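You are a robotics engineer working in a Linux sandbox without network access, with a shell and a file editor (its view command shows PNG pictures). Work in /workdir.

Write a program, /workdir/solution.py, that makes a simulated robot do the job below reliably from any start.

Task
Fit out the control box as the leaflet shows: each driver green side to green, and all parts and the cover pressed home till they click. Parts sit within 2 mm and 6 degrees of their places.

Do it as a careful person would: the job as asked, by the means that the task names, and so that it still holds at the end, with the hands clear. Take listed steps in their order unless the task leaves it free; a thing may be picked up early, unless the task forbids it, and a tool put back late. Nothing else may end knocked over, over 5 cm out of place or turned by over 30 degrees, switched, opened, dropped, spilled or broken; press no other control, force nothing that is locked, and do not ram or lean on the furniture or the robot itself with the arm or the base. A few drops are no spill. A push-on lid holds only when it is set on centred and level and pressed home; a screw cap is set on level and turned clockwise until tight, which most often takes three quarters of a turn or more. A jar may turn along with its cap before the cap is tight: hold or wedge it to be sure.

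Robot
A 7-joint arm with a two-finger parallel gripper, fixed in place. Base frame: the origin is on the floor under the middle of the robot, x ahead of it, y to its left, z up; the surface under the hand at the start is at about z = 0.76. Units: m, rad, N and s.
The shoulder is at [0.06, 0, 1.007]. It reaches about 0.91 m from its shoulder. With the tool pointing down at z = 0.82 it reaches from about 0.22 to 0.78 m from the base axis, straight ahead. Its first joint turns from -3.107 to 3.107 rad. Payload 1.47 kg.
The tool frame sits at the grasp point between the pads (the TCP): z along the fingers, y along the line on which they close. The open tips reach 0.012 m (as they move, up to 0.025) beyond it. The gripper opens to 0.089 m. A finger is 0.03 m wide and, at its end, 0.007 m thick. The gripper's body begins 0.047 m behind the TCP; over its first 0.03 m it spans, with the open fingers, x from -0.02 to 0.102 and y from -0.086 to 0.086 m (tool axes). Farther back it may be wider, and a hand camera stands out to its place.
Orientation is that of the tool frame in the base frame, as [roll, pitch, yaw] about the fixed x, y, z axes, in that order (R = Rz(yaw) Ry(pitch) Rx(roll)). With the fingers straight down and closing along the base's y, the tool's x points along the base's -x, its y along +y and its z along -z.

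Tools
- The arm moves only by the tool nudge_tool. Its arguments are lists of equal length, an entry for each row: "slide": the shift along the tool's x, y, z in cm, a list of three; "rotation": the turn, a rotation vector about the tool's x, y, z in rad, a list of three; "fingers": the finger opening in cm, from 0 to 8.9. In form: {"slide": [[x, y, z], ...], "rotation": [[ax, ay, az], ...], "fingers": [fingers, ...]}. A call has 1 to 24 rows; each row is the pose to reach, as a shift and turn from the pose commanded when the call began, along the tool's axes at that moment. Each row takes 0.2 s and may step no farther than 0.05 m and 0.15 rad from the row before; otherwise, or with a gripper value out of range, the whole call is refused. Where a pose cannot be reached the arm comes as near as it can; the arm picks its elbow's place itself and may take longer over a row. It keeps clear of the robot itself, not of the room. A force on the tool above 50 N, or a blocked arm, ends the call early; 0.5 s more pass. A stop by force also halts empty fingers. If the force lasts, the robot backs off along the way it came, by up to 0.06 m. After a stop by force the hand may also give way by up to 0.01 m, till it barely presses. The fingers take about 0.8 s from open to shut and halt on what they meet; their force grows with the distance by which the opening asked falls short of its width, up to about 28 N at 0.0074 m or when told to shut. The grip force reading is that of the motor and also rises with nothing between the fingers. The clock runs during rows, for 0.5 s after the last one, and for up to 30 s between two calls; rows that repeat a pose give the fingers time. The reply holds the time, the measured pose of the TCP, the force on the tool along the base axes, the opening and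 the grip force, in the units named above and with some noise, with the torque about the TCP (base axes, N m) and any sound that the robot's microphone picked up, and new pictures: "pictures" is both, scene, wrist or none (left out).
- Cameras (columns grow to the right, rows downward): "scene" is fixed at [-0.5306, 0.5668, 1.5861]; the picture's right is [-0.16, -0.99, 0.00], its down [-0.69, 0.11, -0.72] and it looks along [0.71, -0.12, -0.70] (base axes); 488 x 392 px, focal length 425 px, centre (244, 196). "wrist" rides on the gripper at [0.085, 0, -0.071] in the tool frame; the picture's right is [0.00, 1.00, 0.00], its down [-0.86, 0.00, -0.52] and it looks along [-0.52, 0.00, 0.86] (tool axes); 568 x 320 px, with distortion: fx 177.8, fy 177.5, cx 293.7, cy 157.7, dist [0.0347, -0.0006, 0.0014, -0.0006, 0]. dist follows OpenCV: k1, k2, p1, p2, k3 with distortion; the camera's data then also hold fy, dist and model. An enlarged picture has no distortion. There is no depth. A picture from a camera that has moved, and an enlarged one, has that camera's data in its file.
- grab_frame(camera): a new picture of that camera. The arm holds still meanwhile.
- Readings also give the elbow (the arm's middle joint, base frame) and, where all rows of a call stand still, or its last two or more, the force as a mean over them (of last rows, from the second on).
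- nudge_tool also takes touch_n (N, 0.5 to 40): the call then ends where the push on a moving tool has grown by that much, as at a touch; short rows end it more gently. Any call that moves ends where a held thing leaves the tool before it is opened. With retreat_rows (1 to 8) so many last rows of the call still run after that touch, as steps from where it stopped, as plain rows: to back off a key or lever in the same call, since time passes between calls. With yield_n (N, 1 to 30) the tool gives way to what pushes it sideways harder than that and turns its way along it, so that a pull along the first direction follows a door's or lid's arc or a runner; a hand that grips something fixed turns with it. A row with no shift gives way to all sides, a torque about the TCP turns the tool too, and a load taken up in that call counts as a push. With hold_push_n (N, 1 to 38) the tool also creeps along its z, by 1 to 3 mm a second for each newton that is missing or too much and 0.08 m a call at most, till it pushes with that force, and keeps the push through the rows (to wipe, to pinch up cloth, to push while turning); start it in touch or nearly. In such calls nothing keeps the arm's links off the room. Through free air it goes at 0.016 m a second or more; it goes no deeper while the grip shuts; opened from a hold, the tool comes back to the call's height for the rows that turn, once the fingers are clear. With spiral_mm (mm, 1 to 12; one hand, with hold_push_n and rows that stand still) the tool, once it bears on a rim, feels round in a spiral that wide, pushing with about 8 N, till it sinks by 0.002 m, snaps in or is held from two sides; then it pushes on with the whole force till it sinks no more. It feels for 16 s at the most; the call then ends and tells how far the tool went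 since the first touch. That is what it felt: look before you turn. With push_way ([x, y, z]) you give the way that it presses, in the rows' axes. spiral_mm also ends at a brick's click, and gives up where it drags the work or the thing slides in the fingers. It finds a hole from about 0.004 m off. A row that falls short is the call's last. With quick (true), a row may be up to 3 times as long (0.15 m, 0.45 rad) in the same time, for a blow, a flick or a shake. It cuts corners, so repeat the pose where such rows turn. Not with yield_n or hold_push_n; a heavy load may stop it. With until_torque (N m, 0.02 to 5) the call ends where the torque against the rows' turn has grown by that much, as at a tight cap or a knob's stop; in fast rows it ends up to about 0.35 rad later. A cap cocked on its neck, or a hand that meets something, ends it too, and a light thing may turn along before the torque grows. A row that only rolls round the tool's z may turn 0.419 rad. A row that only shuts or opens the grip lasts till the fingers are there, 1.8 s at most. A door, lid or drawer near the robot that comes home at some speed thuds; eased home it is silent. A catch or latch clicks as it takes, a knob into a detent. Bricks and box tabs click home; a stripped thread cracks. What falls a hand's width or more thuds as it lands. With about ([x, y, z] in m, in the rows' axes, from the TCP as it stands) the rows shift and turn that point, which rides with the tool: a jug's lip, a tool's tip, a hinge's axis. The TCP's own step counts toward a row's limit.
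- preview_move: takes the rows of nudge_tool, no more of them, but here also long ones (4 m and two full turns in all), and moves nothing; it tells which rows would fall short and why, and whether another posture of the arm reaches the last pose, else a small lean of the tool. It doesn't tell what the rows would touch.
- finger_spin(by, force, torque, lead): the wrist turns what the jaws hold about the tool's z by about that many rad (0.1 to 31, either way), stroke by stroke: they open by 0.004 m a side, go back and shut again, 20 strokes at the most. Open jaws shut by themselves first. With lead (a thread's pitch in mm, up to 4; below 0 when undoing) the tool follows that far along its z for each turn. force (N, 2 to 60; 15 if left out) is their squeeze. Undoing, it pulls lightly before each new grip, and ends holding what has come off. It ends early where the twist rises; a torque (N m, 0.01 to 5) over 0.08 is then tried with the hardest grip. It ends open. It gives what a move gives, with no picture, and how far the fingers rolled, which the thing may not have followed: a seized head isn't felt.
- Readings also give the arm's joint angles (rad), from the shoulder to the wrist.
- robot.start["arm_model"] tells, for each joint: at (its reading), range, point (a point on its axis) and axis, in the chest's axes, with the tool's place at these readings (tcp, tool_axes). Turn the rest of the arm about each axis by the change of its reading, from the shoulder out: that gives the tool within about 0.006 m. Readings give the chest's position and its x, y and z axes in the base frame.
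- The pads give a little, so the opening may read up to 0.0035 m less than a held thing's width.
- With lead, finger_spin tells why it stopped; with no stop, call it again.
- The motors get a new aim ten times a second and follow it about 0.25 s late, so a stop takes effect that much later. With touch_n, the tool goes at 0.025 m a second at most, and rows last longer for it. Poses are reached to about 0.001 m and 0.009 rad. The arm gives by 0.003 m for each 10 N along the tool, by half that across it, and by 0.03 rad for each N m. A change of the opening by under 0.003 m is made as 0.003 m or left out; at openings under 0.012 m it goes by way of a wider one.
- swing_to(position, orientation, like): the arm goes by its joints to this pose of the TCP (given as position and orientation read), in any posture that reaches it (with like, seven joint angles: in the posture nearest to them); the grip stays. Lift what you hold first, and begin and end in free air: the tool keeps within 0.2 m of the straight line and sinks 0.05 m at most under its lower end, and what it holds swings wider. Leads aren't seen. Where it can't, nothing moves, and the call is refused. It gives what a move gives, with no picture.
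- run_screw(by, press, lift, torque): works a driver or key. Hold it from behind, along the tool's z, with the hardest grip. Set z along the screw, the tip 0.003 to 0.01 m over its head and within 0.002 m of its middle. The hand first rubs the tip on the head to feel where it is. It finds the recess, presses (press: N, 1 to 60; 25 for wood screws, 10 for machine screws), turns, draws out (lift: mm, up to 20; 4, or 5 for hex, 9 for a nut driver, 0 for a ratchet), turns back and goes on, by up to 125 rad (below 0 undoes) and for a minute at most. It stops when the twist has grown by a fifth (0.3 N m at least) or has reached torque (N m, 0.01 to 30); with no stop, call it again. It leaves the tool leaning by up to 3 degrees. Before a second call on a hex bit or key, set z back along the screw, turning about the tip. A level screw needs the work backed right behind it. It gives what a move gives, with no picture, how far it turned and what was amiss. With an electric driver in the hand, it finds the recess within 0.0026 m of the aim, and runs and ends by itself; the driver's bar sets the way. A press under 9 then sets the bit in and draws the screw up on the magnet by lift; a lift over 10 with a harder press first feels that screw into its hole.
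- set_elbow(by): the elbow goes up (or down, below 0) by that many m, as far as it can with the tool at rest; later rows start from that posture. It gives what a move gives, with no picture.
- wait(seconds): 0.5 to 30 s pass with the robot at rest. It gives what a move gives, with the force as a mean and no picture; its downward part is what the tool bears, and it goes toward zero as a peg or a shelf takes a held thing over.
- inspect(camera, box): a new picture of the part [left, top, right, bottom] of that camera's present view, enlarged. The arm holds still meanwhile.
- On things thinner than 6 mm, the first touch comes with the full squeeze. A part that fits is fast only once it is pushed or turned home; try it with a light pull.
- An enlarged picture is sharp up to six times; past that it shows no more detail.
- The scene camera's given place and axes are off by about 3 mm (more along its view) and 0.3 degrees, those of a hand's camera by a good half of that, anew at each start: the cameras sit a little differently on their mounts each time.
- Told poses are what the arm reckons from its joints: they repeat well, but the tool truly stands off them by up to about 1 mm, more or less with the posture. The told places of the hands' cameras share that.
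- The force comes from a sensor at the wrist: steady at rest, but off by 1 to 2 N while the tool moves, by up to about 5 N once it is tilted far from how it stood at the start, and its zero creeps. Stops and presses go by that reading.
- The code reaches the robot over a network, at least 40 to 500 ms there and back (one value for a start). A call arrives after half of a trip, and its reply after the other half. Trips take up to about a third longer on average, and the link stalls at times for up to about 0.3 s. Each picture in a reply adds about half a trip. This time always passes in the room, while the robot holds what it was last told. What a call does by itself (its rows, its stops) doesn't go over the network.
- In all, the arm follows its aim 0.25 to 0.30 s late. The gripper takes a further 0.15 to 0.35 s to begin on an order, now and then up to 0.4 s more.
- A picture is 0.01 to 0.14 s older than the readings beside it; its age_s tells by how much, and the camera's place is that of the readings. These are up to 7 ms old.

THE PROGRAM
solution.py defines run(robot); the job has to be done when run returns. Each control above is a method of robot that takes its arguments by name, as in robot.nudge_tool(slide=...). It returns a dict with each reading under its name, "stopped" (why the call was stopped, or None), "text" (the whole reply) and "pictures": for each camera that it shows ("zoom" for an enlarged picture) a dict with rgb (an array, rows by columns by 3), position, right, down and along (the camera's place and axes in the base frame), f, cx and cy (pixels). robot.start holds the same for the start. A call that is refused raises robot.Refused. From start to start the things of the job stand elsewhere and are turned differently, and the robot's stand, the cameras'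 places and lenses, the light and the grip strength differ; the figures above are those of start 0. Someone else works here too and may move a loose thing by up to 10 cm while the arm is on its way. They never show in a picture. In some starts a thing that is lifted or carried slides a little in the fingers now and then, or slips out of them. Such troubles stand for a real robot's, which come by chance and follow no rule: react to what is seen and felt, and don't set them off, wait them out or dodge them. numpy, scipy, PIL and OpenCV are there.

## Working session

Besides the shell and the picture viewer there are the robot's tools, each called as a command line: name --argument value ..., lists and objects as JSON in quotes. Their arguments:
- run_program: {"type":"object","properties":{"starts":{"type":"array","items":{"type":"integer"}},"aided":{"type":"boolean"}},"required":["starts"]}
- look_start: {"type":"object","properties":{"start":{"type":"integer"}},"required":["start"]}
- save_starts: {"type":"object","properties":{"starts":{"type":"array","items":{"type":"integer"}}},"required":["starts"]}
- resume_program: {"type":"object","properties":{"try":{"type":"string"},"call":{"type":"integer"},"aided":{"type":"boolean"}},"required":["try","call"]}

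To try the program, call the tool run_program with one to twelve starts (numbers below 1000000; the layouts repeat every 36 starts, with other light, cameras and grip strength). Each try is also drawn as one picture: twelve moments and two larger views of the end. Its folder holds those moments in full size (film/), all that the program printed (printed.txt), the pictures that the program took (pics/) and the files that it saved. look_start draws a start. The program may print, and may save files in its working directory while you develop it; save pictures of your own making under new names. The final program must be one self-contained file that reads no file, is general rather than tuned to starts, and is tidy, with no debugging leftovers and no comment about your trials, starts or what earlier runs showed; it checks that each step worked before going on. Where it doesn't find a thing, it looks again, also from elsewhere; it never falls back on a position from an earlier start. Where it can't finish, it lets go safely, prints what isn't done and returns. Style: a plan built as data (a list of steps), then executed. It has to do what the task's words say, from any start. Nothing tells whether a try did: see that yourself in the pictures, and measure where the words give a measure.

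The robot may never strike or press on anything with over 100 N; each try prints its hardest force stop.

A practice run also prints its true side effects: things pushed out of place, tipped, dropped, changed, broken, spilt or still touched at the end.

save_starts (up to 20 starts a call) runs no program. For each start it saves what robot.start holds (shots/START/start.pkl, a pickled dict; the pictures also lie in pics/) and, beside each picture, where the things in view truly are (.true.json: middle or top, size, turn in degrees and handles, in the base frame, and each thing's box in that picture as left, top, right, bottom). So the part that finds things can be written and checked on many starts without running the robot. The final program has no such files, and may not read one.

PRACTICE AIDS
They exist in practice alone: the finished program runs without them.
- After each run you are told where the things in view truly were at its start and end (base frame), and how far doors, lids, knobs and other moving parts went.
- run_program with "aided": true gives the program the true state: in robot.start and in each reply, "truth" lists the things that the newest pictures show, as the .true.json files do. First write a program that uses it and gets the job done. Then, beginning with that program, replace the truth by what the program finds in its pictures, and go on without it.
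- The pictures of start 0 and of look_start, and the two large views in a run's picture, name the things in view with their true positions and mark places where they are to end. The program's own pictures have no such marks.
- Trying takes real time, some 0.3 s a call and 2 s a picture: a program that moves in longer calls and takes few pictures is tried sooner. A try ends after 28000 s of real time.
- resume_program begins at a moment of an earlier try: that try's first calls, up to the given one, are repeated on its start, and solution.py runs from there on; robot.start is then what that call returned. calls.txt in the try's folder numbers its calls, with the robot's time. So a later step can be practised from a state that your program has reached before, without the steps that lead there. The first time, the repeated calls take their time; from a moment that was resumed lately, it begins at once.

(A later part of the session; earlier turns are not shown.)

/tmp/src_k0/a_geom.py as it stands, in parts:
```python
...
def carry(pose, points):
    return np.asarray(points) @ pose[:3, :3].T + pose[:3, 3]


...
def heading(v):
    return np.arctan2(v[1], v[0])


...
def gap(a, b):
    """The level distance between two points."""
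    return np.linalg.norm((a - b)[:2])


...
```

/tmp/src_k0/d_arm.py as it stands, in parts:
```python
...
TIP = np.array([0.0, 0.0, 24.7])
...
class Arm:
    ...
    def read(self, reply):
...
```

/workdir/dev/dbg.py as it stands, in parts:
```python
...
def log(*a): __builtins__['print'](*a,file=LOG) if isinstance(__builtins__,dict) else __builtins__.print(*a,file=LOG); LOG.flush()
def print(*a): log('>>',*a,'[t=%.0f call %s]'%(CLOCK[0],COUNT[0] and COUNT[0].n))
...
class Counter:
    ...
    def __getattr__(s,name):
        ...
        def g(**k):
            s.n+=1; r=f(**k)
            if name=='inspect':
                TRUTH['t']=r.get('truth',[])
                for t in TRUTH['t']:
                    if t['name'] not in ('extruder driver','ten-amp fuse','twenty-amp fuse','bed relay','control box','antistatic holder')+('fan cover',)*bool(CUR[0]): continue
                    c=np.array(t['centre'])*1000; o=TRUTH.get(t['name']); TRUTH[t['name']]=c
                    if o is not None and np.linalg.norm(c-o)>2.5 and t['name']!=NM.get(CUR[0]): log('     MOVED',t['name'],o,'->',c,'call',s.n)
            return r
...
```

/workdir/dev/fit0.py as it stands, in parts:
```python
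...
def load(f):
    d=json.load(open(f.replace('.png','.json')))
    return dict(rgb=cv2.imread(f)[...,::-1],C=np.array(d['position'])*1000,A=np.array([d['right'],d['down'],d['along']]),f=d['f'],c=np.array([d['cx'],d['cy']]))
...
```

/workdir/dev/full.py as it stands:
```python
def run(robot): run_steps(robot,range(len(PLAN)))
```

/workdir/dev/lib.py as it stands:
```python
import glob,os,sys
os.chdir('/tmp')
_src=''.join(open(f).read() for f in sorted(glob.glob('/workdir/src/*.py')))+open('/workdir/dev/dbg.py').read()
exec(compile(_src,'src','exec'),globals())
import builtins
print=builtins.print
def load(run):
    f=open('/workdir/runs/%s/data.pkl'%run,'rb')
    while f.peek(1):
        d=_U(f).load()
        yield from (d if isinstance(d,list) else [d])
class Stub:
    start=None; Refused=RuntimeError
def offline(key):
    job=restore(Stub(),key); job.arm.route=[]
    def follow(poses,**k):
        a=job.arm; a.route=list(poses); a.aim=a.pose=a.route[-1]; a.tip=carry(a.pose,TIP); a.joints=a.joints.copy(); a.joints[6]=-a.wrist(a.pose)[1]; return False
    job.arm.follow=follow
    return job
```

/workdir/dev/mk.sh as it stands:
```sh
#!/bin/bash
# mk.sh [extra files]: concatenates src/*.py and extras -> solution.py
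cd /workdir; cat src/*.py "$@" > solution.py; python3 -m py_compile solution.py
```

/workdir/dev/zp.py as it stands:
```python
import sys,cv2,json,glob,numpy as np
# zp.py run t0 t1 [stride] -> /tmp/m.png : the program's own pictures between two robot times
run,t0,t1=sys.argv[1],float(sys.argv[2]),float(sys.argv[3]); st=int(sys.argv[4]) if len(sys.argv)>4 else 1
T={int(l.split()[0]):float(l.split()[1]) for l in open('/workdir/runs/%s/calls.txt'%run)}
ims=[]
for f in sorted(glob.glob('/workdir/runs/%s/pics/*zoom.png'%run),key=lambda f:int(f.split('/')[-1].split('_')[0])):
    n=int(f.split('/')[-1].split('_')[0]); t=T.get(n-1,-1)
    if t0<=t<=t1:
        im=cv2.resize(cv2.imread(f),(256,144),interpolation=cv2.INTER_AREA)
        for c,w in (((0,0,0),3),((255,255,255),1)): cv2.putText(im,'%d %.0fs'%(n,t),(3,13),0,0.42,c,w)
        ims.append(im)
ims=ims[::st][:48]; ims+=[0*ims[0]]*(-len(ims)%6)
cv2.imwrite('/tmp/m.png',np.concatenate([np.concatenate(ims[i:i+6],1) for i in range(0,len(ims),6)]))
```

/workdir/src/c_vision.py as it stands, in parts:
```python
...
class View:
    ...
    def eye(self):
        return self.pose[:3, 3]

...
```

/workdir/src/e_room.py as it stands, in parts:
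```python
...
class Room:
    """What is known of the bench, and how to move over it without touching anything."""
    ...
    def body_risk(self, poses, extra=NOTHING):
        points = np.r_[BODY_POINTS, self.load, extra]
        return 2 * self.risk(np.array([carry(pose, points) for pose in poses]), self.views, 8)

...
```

View /workdir/runs/055_start27/film.png

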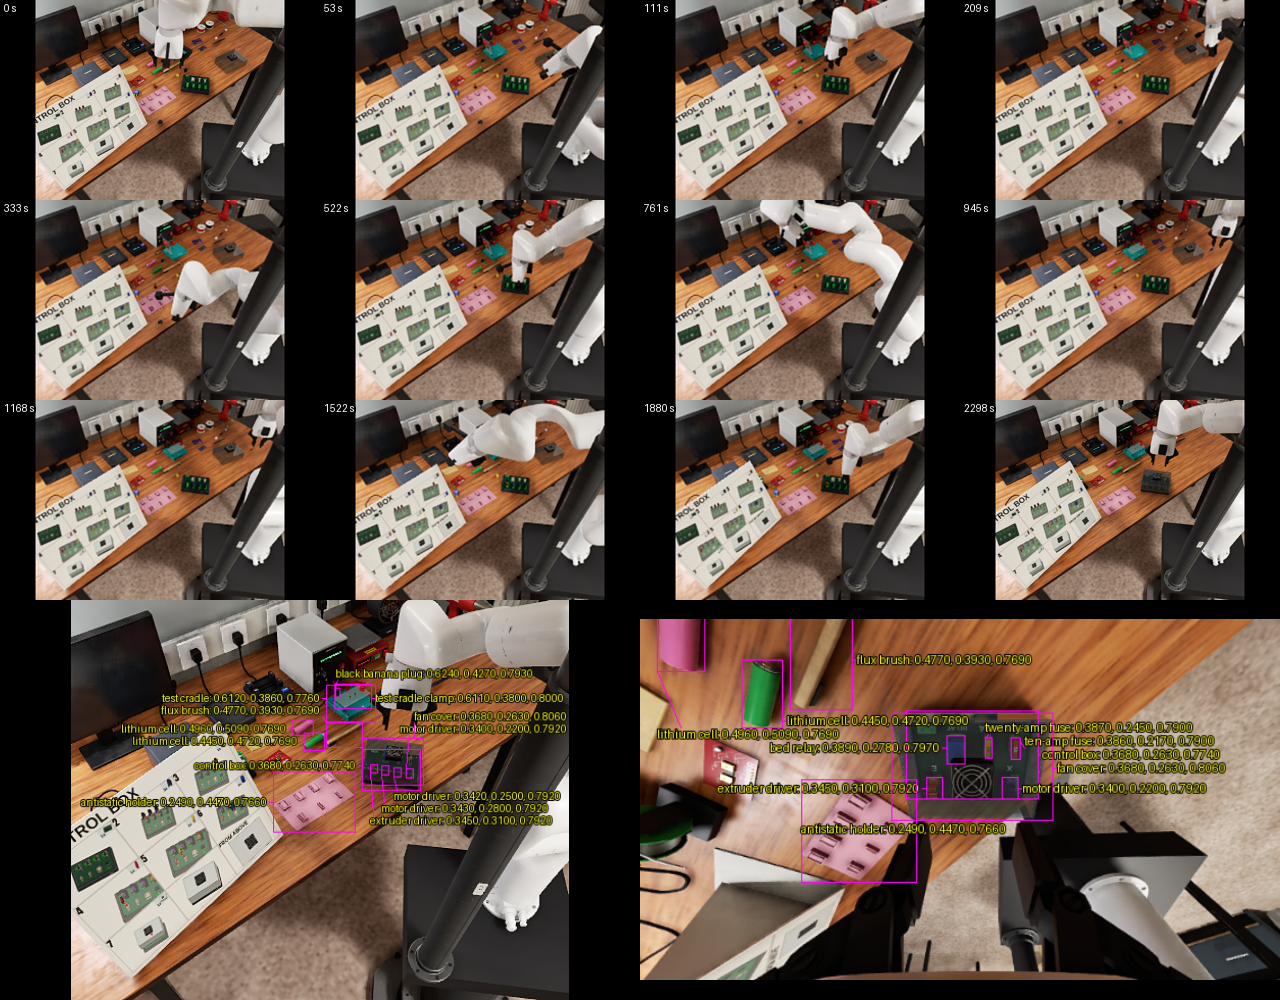

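```bash
cd /workdir; python3 dev/zp.py 055_start27 540 900; awk '$2>540 && $2<800' runs/055_start27/calls.txt | awk '{printf "%s:%d%s ", $1,$2,substr($4,1,1)}'
```

```text
225:541n 226:543n 227:544n 228:546n 229:548n 230:550n 231:552n 232:555n 233:557n 234:560n 235:561n 236:563n 237:565n 238:566n 239:568n 240:570n 241:571n 242:573n 243:575n 244:577n 245:579n 246:582n 247:582i 248:587n 249:587i 250:588i 251:589i 252:595n 253:595i 254:604n 255:604i 256:605i 257:606i 258:610n 259:611i 260:611i 261:612i 262:616n 263:616i 264:625n 265:625i 266:626i 267:627i 268:630n 269:630i 270:638n 271:639i 272:640i 273:640i 274:645n 275:645i 276:646i 277:647i 278:652n 279:655n 280:655i 281:656i 282:657i 283:660n 284:661i 285:670n 286:670i 287:671i 288:677n 289:677i 290:678i 291:679i 292:683n 293:684i 294:684i 295:685i 296:690n 297:690i 298:691i 299:691i 300:696n 301:696i 302:697i 303:697i 304:703n 305:708n 306:708i 307:709i 308:710i 309:714n 310:715i 311:716i 312:716i 313:722n 314:722i 315:723i 316:724i 317:729n 318:731n 319:732i 320:732i 321:733i 322:740n 323:743n 324:744i 325:745i 326:745i 327:749n 328:749i 329:760n 330:763n 331:765n 332:767n 333:769n 334:771n 335:772n 336:775n 337:780n 338:785n 339:789n 340:790s 341:791i 342:792i 343:798n 344:798i 345:799i 
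```

View /tmp/m.png

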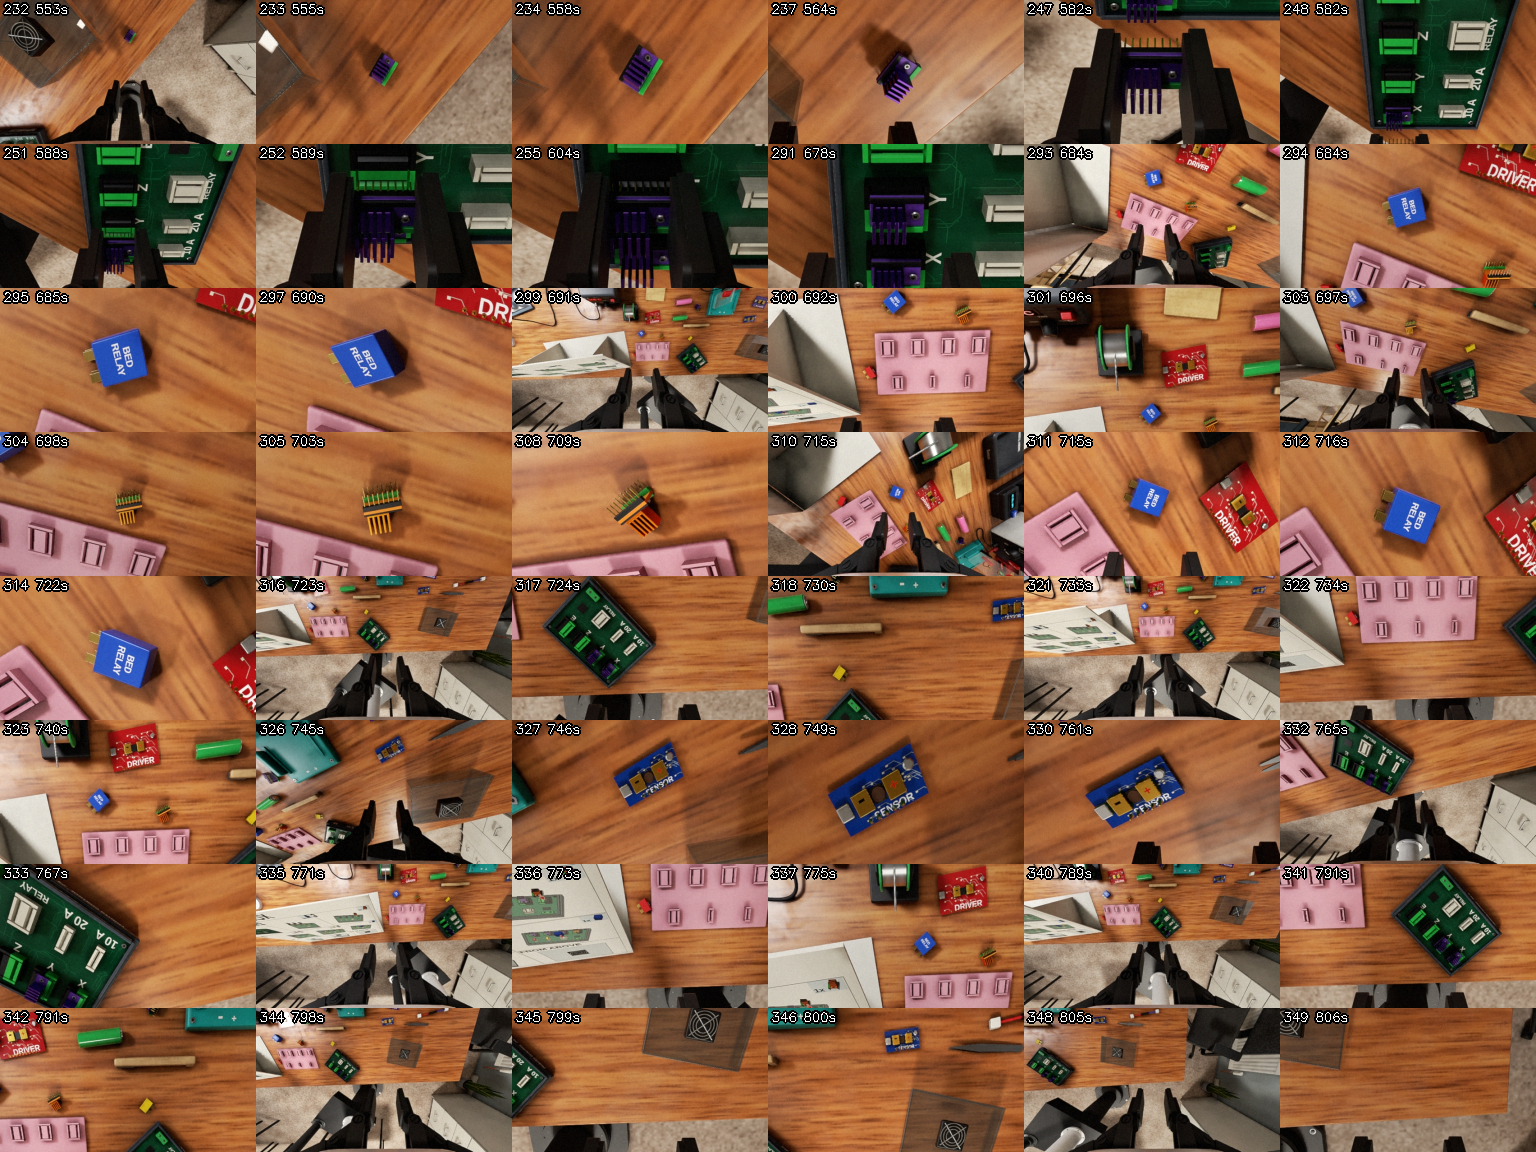

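```bash
cd /workdir; sed -i "s/'control box','antistatic holder')+/'control box','antistatic holder','test cradle clamp','control box leaflet','solder reel','test cradle')+/" dev/dbg.py; cat >> dev/dbg.py <<'EOF'
_tv=Room.travel
def _tv2(self,goal):
    try: _tv(self,goal)
    except Trouble as t:
        if 'left the tool' not in str(t):
            log('     travel to',carry(goal,TIP).round(0),'z',goal[:3,2].round(2),'cam %.1f'%heading(goal[:3,0]),'risk %.1f'%self.body_risk([goal])[0],'stopped at',self.arm.tip.round(0),'z',self.arm.pose[:3,2].round(2),'cam %.1f'%heading(self.arm.pose[:3,0]),'risk %.1f'%self.body_risk([self.arm.pose])[0],'q',self.arm.joints,'call',COUNT[0].n,'clamp',[p[:3,3].round(0) for _,p in self.clamps])
        raise
Room.travel=_tv2
EOF
bash dev/mk.sh dev/dbg.py dev/full.py
```

```text
(no output)
```

run_program --starts '[27,63]' --aided true

```text
start 27: the program ran to its end; ended at 2325 s after 973 calls; force stops 1, the hardest at 50 N; side effects: cradle clamp was changed; picture: runs/056_start27/film.png
truly, at the start (base frame, m): control box middle [0.368, 0.263, 0.774], turned 87.0 degrees; motor driver middle [0.122, 0.416, 0.767], turned 19.0 degrees; motor driver middle [0.525, 0.448, 0.767], turned 103.0 degrees; motor driver middle [0.469, 0.318, 0.767], turned -155.0 degrees; extruder driver middle [0.333, 0.467, 0.767], turned -110.0 degrees; ten-amp fuse middle [0.17, 0.509, 0.764], turned 154.0 degrees; twenty-amp fuse middle [0.427, 0.356, 0.762], turned -85.0 degrees; bed relay middle [0.274, 0.554, 0.768], turned 174.0 degrees; fan cover middle [0.552, 0.075, 0.789], turned -52.0 degrees; antistatic holder middle [0.249, 0.447, 0.766], turned -45.0 degrees; driver board middle [0.364, 0.562, 0.764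], turned -37.0 degrees; lithium cell middle [0.445, 0.472, 0.769], turned -40.0 degrees; solder reel middle [0.298, 0.638, 0.796], turned -45.0 degrees; flux brush middle [0.477, 0.393, 0.769], turned -45.0 degrees; test cradle clamp middle [0.56, 0.43, 0.847], turned to 105.0 degrees (shut 0.0, open 105.0); soldering station power switch middle [0.293, 0.712, 0.819], turned to -12.0 degrees (shut -12.0, open 12.0)
truly, at the end (base frame, m): control box middle [0.367, 0.263, 0.774], turned 87.0 degrees; motor driver middle [0.341, 0.249, 0.792], turned 87.0 degrees; motor driver middle [0.343, 0.279, 0.792], turned 87.0 degrees; motor driver middle [0.34, 0.219, 0.792], turned 87.0 degrees; extruder driver middle [0.344, 0.309, 0.792], turned 87.0 degrees; ten-amp fuse middle [0.385, 0.217, 0.79], turned 87.0 degrees; twenty-amp fuse middle [0.387, 0.245, 0.79], turned 87.0 degrees; bed relay middle [0.389, 0.278, 0.797], turned -93.0 degrees; fan cover middle [0.367, 0.263, 0.806], turned -93.0 degrees; flux brush middle [0.477, 0.393, 0.769], turned -45.0 degrees; lithium cell middle [0.445, 0.472, 0.769], turned -40.0 degrees; antistatic holder middle [0.249, 0.447, 0.766], turned -45.0 degrees; test cradle clamp middle [0.641, 0.35, 0.8], turned to -0.0 degrees (shut 0.0, open 105.0); lithium cell middle [0.496, 0.509, 0.769], turned -40.0 degrees; test cradle middle [0.642, 0.356, 0.776], turned -37.0 degrees; black test lead middle [0.61, 0.442, 0.777]
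truly, parts that move: test cradle clamp turns from 0 (shut) to 105 (open) degrees: 105 at the start, -0 to 105 on the way, -0 at the end; soldering station power switch turns from -12 (shut) to 12 (open) degrees: -12 at the start, -12 to -12 on the way, -12 at the end; soldering station heat dial turns from 0 (shut) to 180 (open) degrees: 0 at the start, 0 to 0 on the way, 0 at the end; reflow hot plate start button slides from 0 (shut) to 3 (open) mm: -0 at the start, -0 to -0 on the way, -0 at the end; reflow hot plate power switch turns from -12 (shut) to 12 (open) degrees: -12 at the start, -12 to -12 on the way, -12 at the end; bench power supply volts dial turns from 0 (shut) to 270 (open) degrees: 0 at the start, 0 to 0 on the way, 0 at the end; bench power supply power switch turns from -12 (shut) to 12 (open) degrees: -12 at the start, -12 to -12 on the way, -12 at the end; heat gun power switch turns from -12 (shut) to 12 (open) degrees: -12 at the start, -12 to -12 on the way, -12 at the end

start 63: the program ran to its end; ended at 1929 s after 944 calls; force stops 2, the hardest at 50 N; side effects: cradle clamp was changed; picture: runs/056_start63/film.png
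truly, at the start (base frame, m): control box middle [0.368, 0.263, 0.774], turned 87.0 degrees; motor driver middle [0.122, 0.416, 0.767], turned 19.0 degrees; motor driver middle [0.525, 0.448, 0.767], turned 103.0 degrees; motor driver middle [0.469, 0.318, 0.767], turned -155.0 degrees; extruder driver middle [0.333, 0.467, 0.767], turned -110.0 degrees; twenty-amp fuse middle [0.427, 0.356, 0.762], turned -85.0 degrees; bed relay middle [0.274, 0.554, 0.768], turned 174.0 degrees; fan cover middle [0.552, 0.075, 0.789], turned -52.0 degrees; test cradle clamp middle [0.56, 0.43, 0.847], turned to 105.0 degrees (shut 0.0, open 105.0); flux brush middle [0.477, 0.393, 0.769], turned -45.0 degrees; lithium cell middle [0.445, 0.472, 0.769], turned -40.0 degrees; test cradle middle [0.611, 0.386, 0.776], turned -45.0 degrees; sensor board middle [0.668, 0.23, 0.764], turned -40.0 degrees; black banana plug middle [0.624, 0.427, 0.793], turned -45.0 degrees; red banana plug middle [0.653, 0.398, 0.793], turned -45.0 degrees; antistatic holder middle [0.249, 0.447, 0.766], turned -45.0 degrees
truly, at the end (base frame, m): control box middle [0.368, 0.263, 0.774], turned 87.0 degrees; motor driver middle [0.342, 0.25, 0.792], turned 87.0 degrees; motor driver middle [0.34, 0.22, 0.792], turned 87.0 degrees; extruder driver middle [0.345, 0.309, 0.792], turned 87.0 degrees; ten-amp fuse middle [0.386, 0.217, 0.79], turned 87.0 degrees; twenty-amp fuse middle [0.388, 0.245, 0.79], turned 88.0 degrees; bed relay middle [0.389, 0.278, 0.797], turned -95.0 degrees; fan cover middle [0.368, 0.263, 0.806], turned -93.0 degrees; flux brush middle [0.477, 0.393, 0.769], turned -45.0 degrees; lithium cell middle [0.445, 0.472, 0.769], turned -40.0 degrees; antistatic holder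 middle [0.249, 0.447, 0.766], turned -45.0 degrees; lithium cell middle [0.496, 0.509, 0.769], turned -40.0 degrees; test cradle clamp middle [0.649, 0.365, 0.8], turned to -0.0 degrees (shut 0.0, open 105.0); test cradle middle [0.647, 0.37, 0.776], turned -20.0 degrees; black test lead middle [0.607, 0.448, 0.775]; driver board middle [0.364, 0.562, 0.764], turned -37.0 degrees
truly, parts that move: test cradle clamp turns from 0 (shut) to 105 (open) degrees: 105 at the start, -0 to 105 on the way, -0 at the end; bench power supply volts dial turns from 0 (shut) to 270 (open) degrees: 0 at the start, 0 to 0 on the way, 0 at the end; heat gun trigger slides from 0 (shut) to 8 (open) mm: -0 at the start, -0 to -0 on the way, -0 at the end; cell charger test button slides from 0 (shut) to 3 (open) mm: -0 at the start, -0 to -0 on the way, -0 at the end; soldering station heat dial turns from 0 (shut) to 180 (open) degrees: 0 at the start, 0 to 0 on the way, 0 at the end; soldering station power switch turns from -12 (shut) to 12 (open) degrees: -12 at the start, -12 to -12 on the way, -12 at the end
```

```bash
cd /workdir; for s in 27 63; do echo "#### $s"; grep -v "press (\|held 0\|box True\|rim d\|sits True\|weight\|gripped" runs/056_start$s/log.txt | awk '/fit the Z driver/,/fit the 20 A/' | cut -c1-260; done
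```

```text
#### 27
>> fit the Z driver [t=539 call 233]
== ck 59187_233
  examine [277. 549. 768.] 0.07 [284. 551. 766.] tilt 11 head -5 err 261.4,-91 pic 14
  examine [336. 472. 768.] 0.00 [335. 473. 768.] tilt 102 head -110 err 193.1,0 pic 15
  examine [282. 550. 768.] 0.00 [263. 556. 771.] tilt 83 head -2 err 278.0,-19 pic 16
   survey
  examine [656. 235. 768.] 0.00 [666. 231. 772.] tilt 104 head -8 err 262.7,2 pic 17
  examine [417. 202. 768.] 0.00   pic 17
   survey
  examine [526. 450. 768.] 0.48 [527. 442. 768.] tilt 102 head 103 err 0.5,0 pic 18
   grasp 8.5 tip [529. 442. 770.] z [ 0.31 -0.47 -0.83] cam 2.2 open 36/26 cov 0.35 strain 0.2 risk 0.6 0.0
     STOP None ['heard: thud'] tip [529. 443. 841.] F [-1.1  -0.42  2.87] w 27.599999999999998
     MOVED test cradle clamp [560. 430. 847.] -> [641. 350. 800.] call 331
     MOVED test cradle [611. 386. 776.] -> [642. 356. 776.] call 335
  examine [638. -42. 767.] 0.52 [642. -34. 768.] tilt 102 head -110 err 0.4,0 pic 19
   grasp 1.0 tip [640. -40. 761.] z [ 0.  0. -1.] cam 1.2 open 30/20 cov 0.89 strain 0.1 risk 0.0 0.0
  examine [638. -43. 767.] 0.57 [641. -38. 768.] tilt 102 head -128 err 0.6,0 pic 20
  examine [647. -31. 771.] 0.49 [648. -31. 765.] tilt 0 head 52 err 0.7,0 pic 21
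   grasp -0.5 tip [648. -31. 766.] z [-0.  0. -1.] cam -2.2 open 30/20 cov 0.90 strain 0.4 risk 0.0 0.0
>> fit the extruder driver [t=978 call 420]
== ck 59187_420
  examine [330. 468. 768.] 0.55 [335. 473. 769.] tilt 102 head -110 err 0.6,0 pic 26
   grasp 2.5 tip [334. 470. 761.] z [ 0.  0. -1.] cam 1.2 open 30/20 cov 0.95 strain 0.0 risk 0.1 2.0
  examine [637. -43. 767.] 0.50 [640. -38. 768.] tilt 102 head -126 err 0.2,0 pic 27
  examine [648. -32. 771.] 0.60 [649. -31. 766.] tilt 0 head 55 err 0.3,0 pic 28
   grasp -2.5 tip [649. -31. 766.] z [-0.  0. -1.] cam -2.2 open 30/20 cov 0.90 strain 0.4 risk 0.0 0.0
>> fit the 10 A fuse [t=1202 call 514]
== ck 59187_514
  examine [173. 509. 768.] 0.57 [167. 510. 762.] tilt 69 head -14 err 1.0,0 pic 33
   grasp 14.9 tip [163. 516. 769.] z [-0.39  0.21 -0.9 ] cam -0.7 open 27/22 cov 0.15 strain 0.2 risk 0.6 0.0
   SHOVE [167. 510. 762.] -> [109. 449. 763.] z [-0.21  0.21 -0.96]
  examine [109. 449. 763.] 0.00   pic 33
  examine [170. 506. 768.] 0.58 [164. 509. 762.] tilt 86 head -11 err 0.4,-1 pic 34
   grasp 13.2 tip [160. 514. 767.] z [-0.37  0.22 -0.9 ] cam -0.5 open 32/22 cov 0.22 strain 0.2 risk 1.6 0.0
   SHOVE [164. 509. 762.] -> [107. 448. 763.] z [-0.21  0.21 -0.96]
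  examine [107. 448. 763.] 0.00   pic 34
  examine [154. 501. 768.] 0.55 [143. 506. 762.] tilt 86 head -15 err 0.4,-1 pic 35
   grasp 24.5 tip [141. 506. 769.] z [-0.55  0.14 -0.83] cam -0.3 open 29/19 cov 0.24 strain 0.1 risk 14.3 1.1
     travel to [163. 528. 803.] z [ 0.34  0.59 -0.73] cam 1.0 risk 16.0 stopped at [163. 527. 862.] z [ 0.34  0.59 -0.74] cam 1.0 risk 9.8 q [ 0.8   0.11  0.56  2.36 -1.72  0.25  1.92] call 575 clamp [array([614., 376., 760.])]
>>   something is in the way [t=1378 call 575]
     MOVED control box leaflet [  3. 679. 893.] -> [ 14. 694. 893.] call 590
   survey
stage [621. -77. 760.] head 0.90 edge [249. 232. 760.] cover [553.  75. 760.] box [367. 263. 760.] mount [0.4 0.2 3.3]
== ck 59187_601
  examine [146. 505. 762.] 0.52 [148. 506. 762.] tilt 89 head -33 err 0.7,2 pic 36
   grasp 41.0 tip [156. 511. 769.] z [ 0.3   0.48 -0.83] cam -2.1 open 23/18 cov 0.16 strain 1.8 risk 23.5 2.0
     early touch 34.1 [-0.7 -0.2  1.2]
>>   the hand came down on something [t=1466 call 614]
== ck 59187_616
     MOVED control box leaflet [ 14. 694. 893.] -> [ 17. 699. 893.] call 621
  examine [151. 505. 762.] 0.52 [150. 506. 762.] tilt 89 head -35 err 0.3,2 pic 37
   grasp 36.1 tip [149. 507. 764.] z [-0.08  0.15 -0.99] cam -0.6 open 24/19 cov 0.19 strain 0.3 risk 12.8 12.9
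     travel to [169. 525. 803.] z [ 0.34  0.59 -0.73] cam 1.0 risk 7.1 stopped at [170. 526. 843.] z [ 0.34  0.59 -0.73] cam 1.1 risk 7.2 q [ 0.69  0.18  0.66  2.34 -1.88  0.29  2.04] call 629 clamp []
>>   something is in the way [t=1510 call 629]
   survey
stage [608. -62. 760.] head 0.90 edge [249. 232. 760.] cover [552.  75. 760.] box [367. 263. 760.] mount [0.4 0.2 3.5]
== ck 59187_655
  examine [153. 504. 762.] 0.57 [151. 506. 762.] tilt 86 head -35 err 0.5,-1 pic 38
   grasp 20.5 tip [149. 507. 769.] z [-0.46  0.32 -0.83] cam -0.6 open 29/19 cov 0.23 strain 0.2 risk 11.0 0.0
     early touch 31.8 [-0.3 -0.1  0.3]
>>   the fingers came down on something [t=1597 call 669]
== ck 59187_671
  examine [153. 504. 762.] 0.60 [151. 506. 762.] tilt 86 head -35 err 0.5,-1 pic 39
   grasp 23.5 tip [151. 509. 763.] z [-0.09  0.12 -0.99] cam -1.0 open 32/22 cov 0.43 strain 0.4 risk 9.1 8.0
     early touch 35.1 [-1.3  0.2 -0.2]
>>   the fingers came down on something [t=1639 call 685]
== ck 59187_687
     MOVED control box leaflet [ 17. 700. 893.] -> [ 19. 705. 893.] call 692
  examine [153. 504. 762.] 0.59 [151. 506. 762.] tilt 86 head -35 err 0.5,-1 pic 40
   grasp 24.7 tip [149. 512. 769.] z [-0.32  0.46 -0.83] cam -1.0 open 32/22 cov 0.16 strain 0.2 risk 11.4 0.0
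   SHOVE [151. 506. 762.] -> [115. 464. 762.] z [ 0.48  0.48 -0.74]
  examine [115. 464. 762.] 0.53 [117. 490. 762.] tilt 86 head -44 err 0.3,-1 pic 41
   grasp 8.2 tip [115. 491. 765.] z [-0.21  0.21 -0.96] cam 2.4 open 29/19 cov 0.33 strain 0.1 risk 0.2 2.0
     carried up to 155 cpu 1.6
  examine [607. -64. 762.] 0.68 [608. -62. 762.] tilt 86 head -128 err 0.5,-1 pic 42
>> fit the 20 A fuse [t=1892 call 786]
#### 63
>> fit the Z driver [t=420 call 216]
== ck 81590_216
  examine [335. 471. 768.] 0.00 [334. 473. 768.] tilt 102 head -110 err 193.5,0 pic 14
  examine [336. 472. 768.] 0.00 [335. 473. 768.] tilt 103 head -110 err 192.9,1 pic 15
  examine [280. 550. 768.] 0.05 [283. 559. 770.] tilt 87 head -73 err 262.1,-15 pic 16
   survey
  examine [524. 442. 768.] 0.50 [526. 442. 769.] tilt 102 head 102 err 0.8,0 pic 17
   grasp 9.4 tip [529. 442. 770.] z [ 0.3  -0.48 -0.83] cam 2.1 open 36/26 cov 0.42 strain 0.4 risk 0.6 1.3
     STOP stopped in row 21: the force on the tool passed its limit at 50 N (the [] tip [559. 452. 893.] F [-6.19 13.21 46.15] w 31.099999999999998
     SHORT 57 0.08 q [ 1.1   0.64 -0.18  1.47 -0.77  1.02  1.9 ] twist -1.89 tip [559. 452. 893.] call 254
     travel to [559. 425. 803.] z [ 0.59 -0.34 -0.73] cam -0.5 risk 11.6 stopped at [559. 452. 893.] z [ 0.63 -0.28 -0.73] cam -0.6 risk 8.7 q [ 1.1   0.64 -0.18  1.47 -0.77  1.02  1.9 ] call 254 clamp [array([618., 374., 760.])]
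>>   stopped in row 21: the force on the tool passed its limit at 50 N (the readings are from after the stop) [t=497 call 254]
     STOP None ['heard: thud'] tip [559. 448. 885.] F [-0.1   0.52  0.16] w 30.099999999999998
     SHORT 9 0.02 q [ 1.09  0.65 -0.18  1.48 -0.76  1.02  1.9 ] twist -1.88 tip [559. 448. 885.] call 255
== ck 81590_256
     MOVED test cradle clamp [560. 430. 847.] -> [649. 365. 800.] call 259
     MOVED test cradle [611. 386. 776.] -> [647. 370. 776.] call 260
  examine [525. 448. 768.] 0.49 [526. 442. 769.] tilt 102 head 103 err 0.6,0 pic 18
   grasp 9.5 tip [529. 442. 770.] z [ 0.31 -0.47 -0.83] cam 2.1 open 36/26 cov 0.40 strain 0.2 risk 0.6 1.3
  examine [659. -60. 767.] 0.58 [663. -53. 768.] tilt 102 head -109 err 0.3,0 pic 19
   grasp 1.1 tip [662. -55. 761.] z [ 0.  0. -1.] cam 1.2 open 30/20 cov 0.92 strain 0.1 risk 0.6 0.0
  examine [659. -60. 767.] 0.55 [662. -56. 769.] tilt 102 head -128 err 0.7,0 pic 20
  examine [669. -49. 771.] 0.52 [670. -48. 766.] tilt 0 head 51 err 0.9,0 pic 21
   grasp 0.1 tip [670. -48. 766.] z [ 0. -0. -1.] cam -2.2 open 30/20 cov 0.90 strain 0.4 risk 0.6 0.0
>> fit the extruder driver [t=756 call 370]
== ck 81590_370
  examine [331. 467. 768.] 0.50 [335. 473. 768.] tilt 102 head -110 err 0.7,0 pic 26
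   grasp 0.5 tip [334. 471. 761.] z [ 0.  0. -1.] cam 1.2 open 30/20 cov 0.93 strain 0.0 risk 0.0 0.0
  examine [659. -60. 767.] 0.56 [662. -56. 768.] tilt 102 head -127 err 0.5,0 pic 27
  examine [669. -49. 771.] 0.60 [670. -48. 766.] tilt 0 head 53 err 0.8,0 pic 28
   grasp -2.5 tip [670. -48. 766.] z [ 0. -0. -1.] cam -2.2 open 30/20 cov 0.90 strain 0.4 risk 0.0 0.0
>> fit the 10 A fuse [t=940 call 461]
== ck 81590_461
  examine [174. 508. 768.] 0.59 [166. 510. 762.] tilt 69 head -14 err 0.9,-0 pic 33
   grasp 14.3 tip [163. 516. 769.] z [-0.39  0.21 -0.9 ] cam -0.6 open 27/22 cov 0.18 strain 0.2 risk 0.6 0.0
   SHOVE [166. 510. 762.] -> [127. 436. 763.] z [-0.26  0.15 -0.95]
  examine [127. 436. 763.] 0.00   pic 33
  examine [172. 509. 768.] 0.54 [163. 510. 762.] tilt 86 head -12 err 0.6,-1 pic 34
   grasp 15.3 tip [159. 515. 767.] z [-0.37  0.23 -0.9 ] cam -0.6 open 32/22 cov 0.20 strain 0.2 risk 3.4 0.0
   SHOVE [163. 510. 762.] -> [128. 471. 762.] z [-0.2   0.21 -0.96]
  examine [128. 471. 762.] 0.50 [138. 503. 763.] tilt 92 head -18 err 0.6,-1 pic 35
   grasp 22.9 tip [136. 503. 769.] z [-0.54  0.18 -0.83] cam -0.3 open 29/19 cov 0.31 strain 0.1 risk 15.5 0.0
     travel to [160. 515. 797.] z [-0.15  0.26 -0.96] cam -1.0 risk 6.0 stopped at [161. 515. 853.] z [-0.15  0.26 -0.96] cam -1.0 risk 4.0 q [ 2.25  0.28 -0.98  2.16  0.71  0.72  1.84] call 514 clamp [array([618., 374., 760.])]
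>>   something is in the way [t=1079 call 514]
     MOVED control box leaflet [  2. 679. 893.] -> [  5. 688. 893.] call 529
   survey
stage [661. -67. 760.] head 0.90 edge [257. 240. 760.] cover [554.  76. 760.] box [368. 264. 760.] mount [0.5 2.  2.8]
== ck 81590_540
  examine [141. 502. 763.] 0.66 [140. 506. 762.] tilt 86 head -26 err 0.8,-1 pic 36
   grasp 24.5 tip [139. 507. 771.] z [-0.61  0.3  -0.73] cam 2.7 open 29/19 cov 0.22 strain 0.3 risk 12.4 2.0
     travel to [160. 526. 803.] z [ 0.34  0.59 -0.73] cam 1.0 risk 14.0 stopped at [159. 527. 859.] z [ 0.34  0.59 -0.73] cam 1.0 risk 6.0 q [ 0.63  0.13  0.74  2.36 -1.76  0.29  1.95] call 550 clamp []
>>   something is in the way [t=1147 call 550]
     MOVED control box leaflet [  5. 688. 893.] -> [ 12. 696. 893.] call 565
   survey
stage [658. -49. 760.] head 0.94 edge [243. 243. 760.] cover [554.  75. 760.] box [368. 264. 760.] mount [0.5 2.  2.3]
== ck 81590_576
  examine [143. 505. 762.] 0.58 [144. 506. 762.] tilt 86 head -34 err 0.5,-1 pic 37
   grasp 21.6 tip [143. 507. 769.] z [-0.47  0.32 -0.83] cam -0.6 open 29/19 cov 0.22 strain 0.2 risk 11.8 0.0
     travel to [165. 519. 797.] z [-0.15  0.26 -0.96] cam -1.0 risk 3.7 stopped at [165. 520. 823.] z [-0.15  0.26 -0.96] cam -1.1 risk 4.0 q [1.06 0.24 0.26 2.2  0.31 0.52 2.1 ] call 587 clamp []
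>>   something is in the way [t=1218 call 587]
   survey
stage [172. 422. 760.] head 0.28 edge [272. 176. 760.] cover [554.  75. 760.] box [368. 263. 760.] mount [0.7 2.3 2.1]
== ck 81590_616
  examine [147. 504. 762.] 0.61 [144. 506. 762.] tilt 86 head -34 err 0.4,-1 pic 38
   grasp 22.4 tip [143. 507. 769.] z [-0.47  0.31 -0.83] cam -0.6 open 29/19 cov 0.23 strain 0.2 risk 13.0 0.0
     early touch 34.0 [ 0.2 -1.8 -1.4]
>>   the fingers came down on something [t=1305 call 629]
== ck 81590_631
     MOVED control box leaflet [ 12. 696. 893.] -> [ 12. 701. 893.] call 636
  examine [147. 504. 762.] 0.57 [144. 506. 762.] tilt 86 head -34 err 0.1,-1 pic 39
   grasp 24.2 tip [147. 506. 763.] z [-0.09  0.12 -0.99] cam -0.9 open 32/22 cov 0.27 strain 0.4 risk 8.8 7.0
   SHOVE [144. 506. 762.] -> [161. 500. 762.] z [-0.66  0.18 -0.73]
  examine [161. 500. 762.] 0.59 [155. 503. 762.] tilt 86 head -35 err 0.5,-1 pic 40
   grasp 12.2 tip [153. 504. 771.] z [-0.56  0.39 -0.73] cam 2.5 open 29/19 cov 0.23 strain 0.3 risk 2.2 0.0
     UNTANGLE [ 1.16  0.7   0.78  2.17  1.7  -1.24 -0.47] -> [ 1.47  0.1   0.22  1.4  -0.02  1.64  0.01]
  examine [168. 422. 762.] 0.82 [172. 423. 762.] tilt 86 head -163 err 0.7,-1 pic 41
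>> fit the 20 A fuse [t=1532 call 736]
```

```bash
cd /workdir
ls shots | tr '\n' ' '; python3 - <<'EOF'
import json,glob
for s in ('0','1','5'):
    for f in glob.glob('/workdir/shots/%s/**/*scene*.true.json'%s,recursive=True):
        d=json.load(open(f)); d=d if isinstance(d,list) else d.get('things',d)
        for t in d:
            if any(k in t['name'] for k in ('cradle','leaflet','reel','power supply','station','charger','dock')) and 'switch' not in t['name'] and 'dial' not in t['name']: print(s,{k:v for k,v in t.items() if k!='box'})
EOF
ls runs/056_start27/pics | head -12 | tr '\n' ' '
```

```text
0 1 10 11 12 13 14 15 16 17 18 19 2 20 21 22 23 24 25 3 4 5 6 7 8 9 0 {'name': 'test cradle clamp', 'centre': [0.631, 0.43, 0.847], 'handles': [[0.617, 0.444, 0.875]], 'moves': 'turns', 'axis': [-0.71, -0.71, 0.0], 'pivot': [0.643, 0.417, 0.796], 'now': 105.0, 'shut_open': [0.0, 105.0]}
0 {'name': 'test cradle', 'centre': [0.682, 0.386, 0.776], 'size': [0.11, 0.1, 0.032], 'yaw': -45.0, 'tilt': 0, 'foot_top_z': [0.76, 0.792]}
000_scene.json 000_scene.png 000_wrist.json 000_wrist.png 007_zoom.json 007_zoom.png 009_zoom.json 009_zoom.png 012_zoom.json 012_zoom.png 013_zoom.json 013_zoom.png 
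```

```bash
cd /workdir; python3 - <<'EOF'
exec(open('/workdir/dev/lib.py').read())
ims=[]
for key in ('59187_233','81590_216'):
    job=offline(key); v=job.room.views[0]; ims.append((v.rgb[...,::-1]*255).clip(0,255).astype(np.uint8)); print(v.rgb.shape,v.eye.round(0),v.focal,job.room.edge[:3,3])
D=[d for d in load('056_start27') if d['kind']=='pose' and gap(d['near'],np.array([526,450,0]))<20][0]
job=offline('59187_420')
for v in D['views']: ims.append((v.rgb[...,::-1]*255).clip(0,255).astype(np.uint8))
h=360; ims=[cv2.resize(i,(640,360)) for i in ims]
cv2.imwrite('/tmp/m.png',np.concatenate([np.concatenate(ims[:2],1),np.concatenate(ims[2:4],1)]))
EOF
```

```text
(319, 568, 3) [ 590.    1. 1278.] 181.6 [240.42 240.42 760.  ]
(319, 568, 3) [ 588.    1. 1277.] 181.6 [253.21 244.52 760.  ]
```

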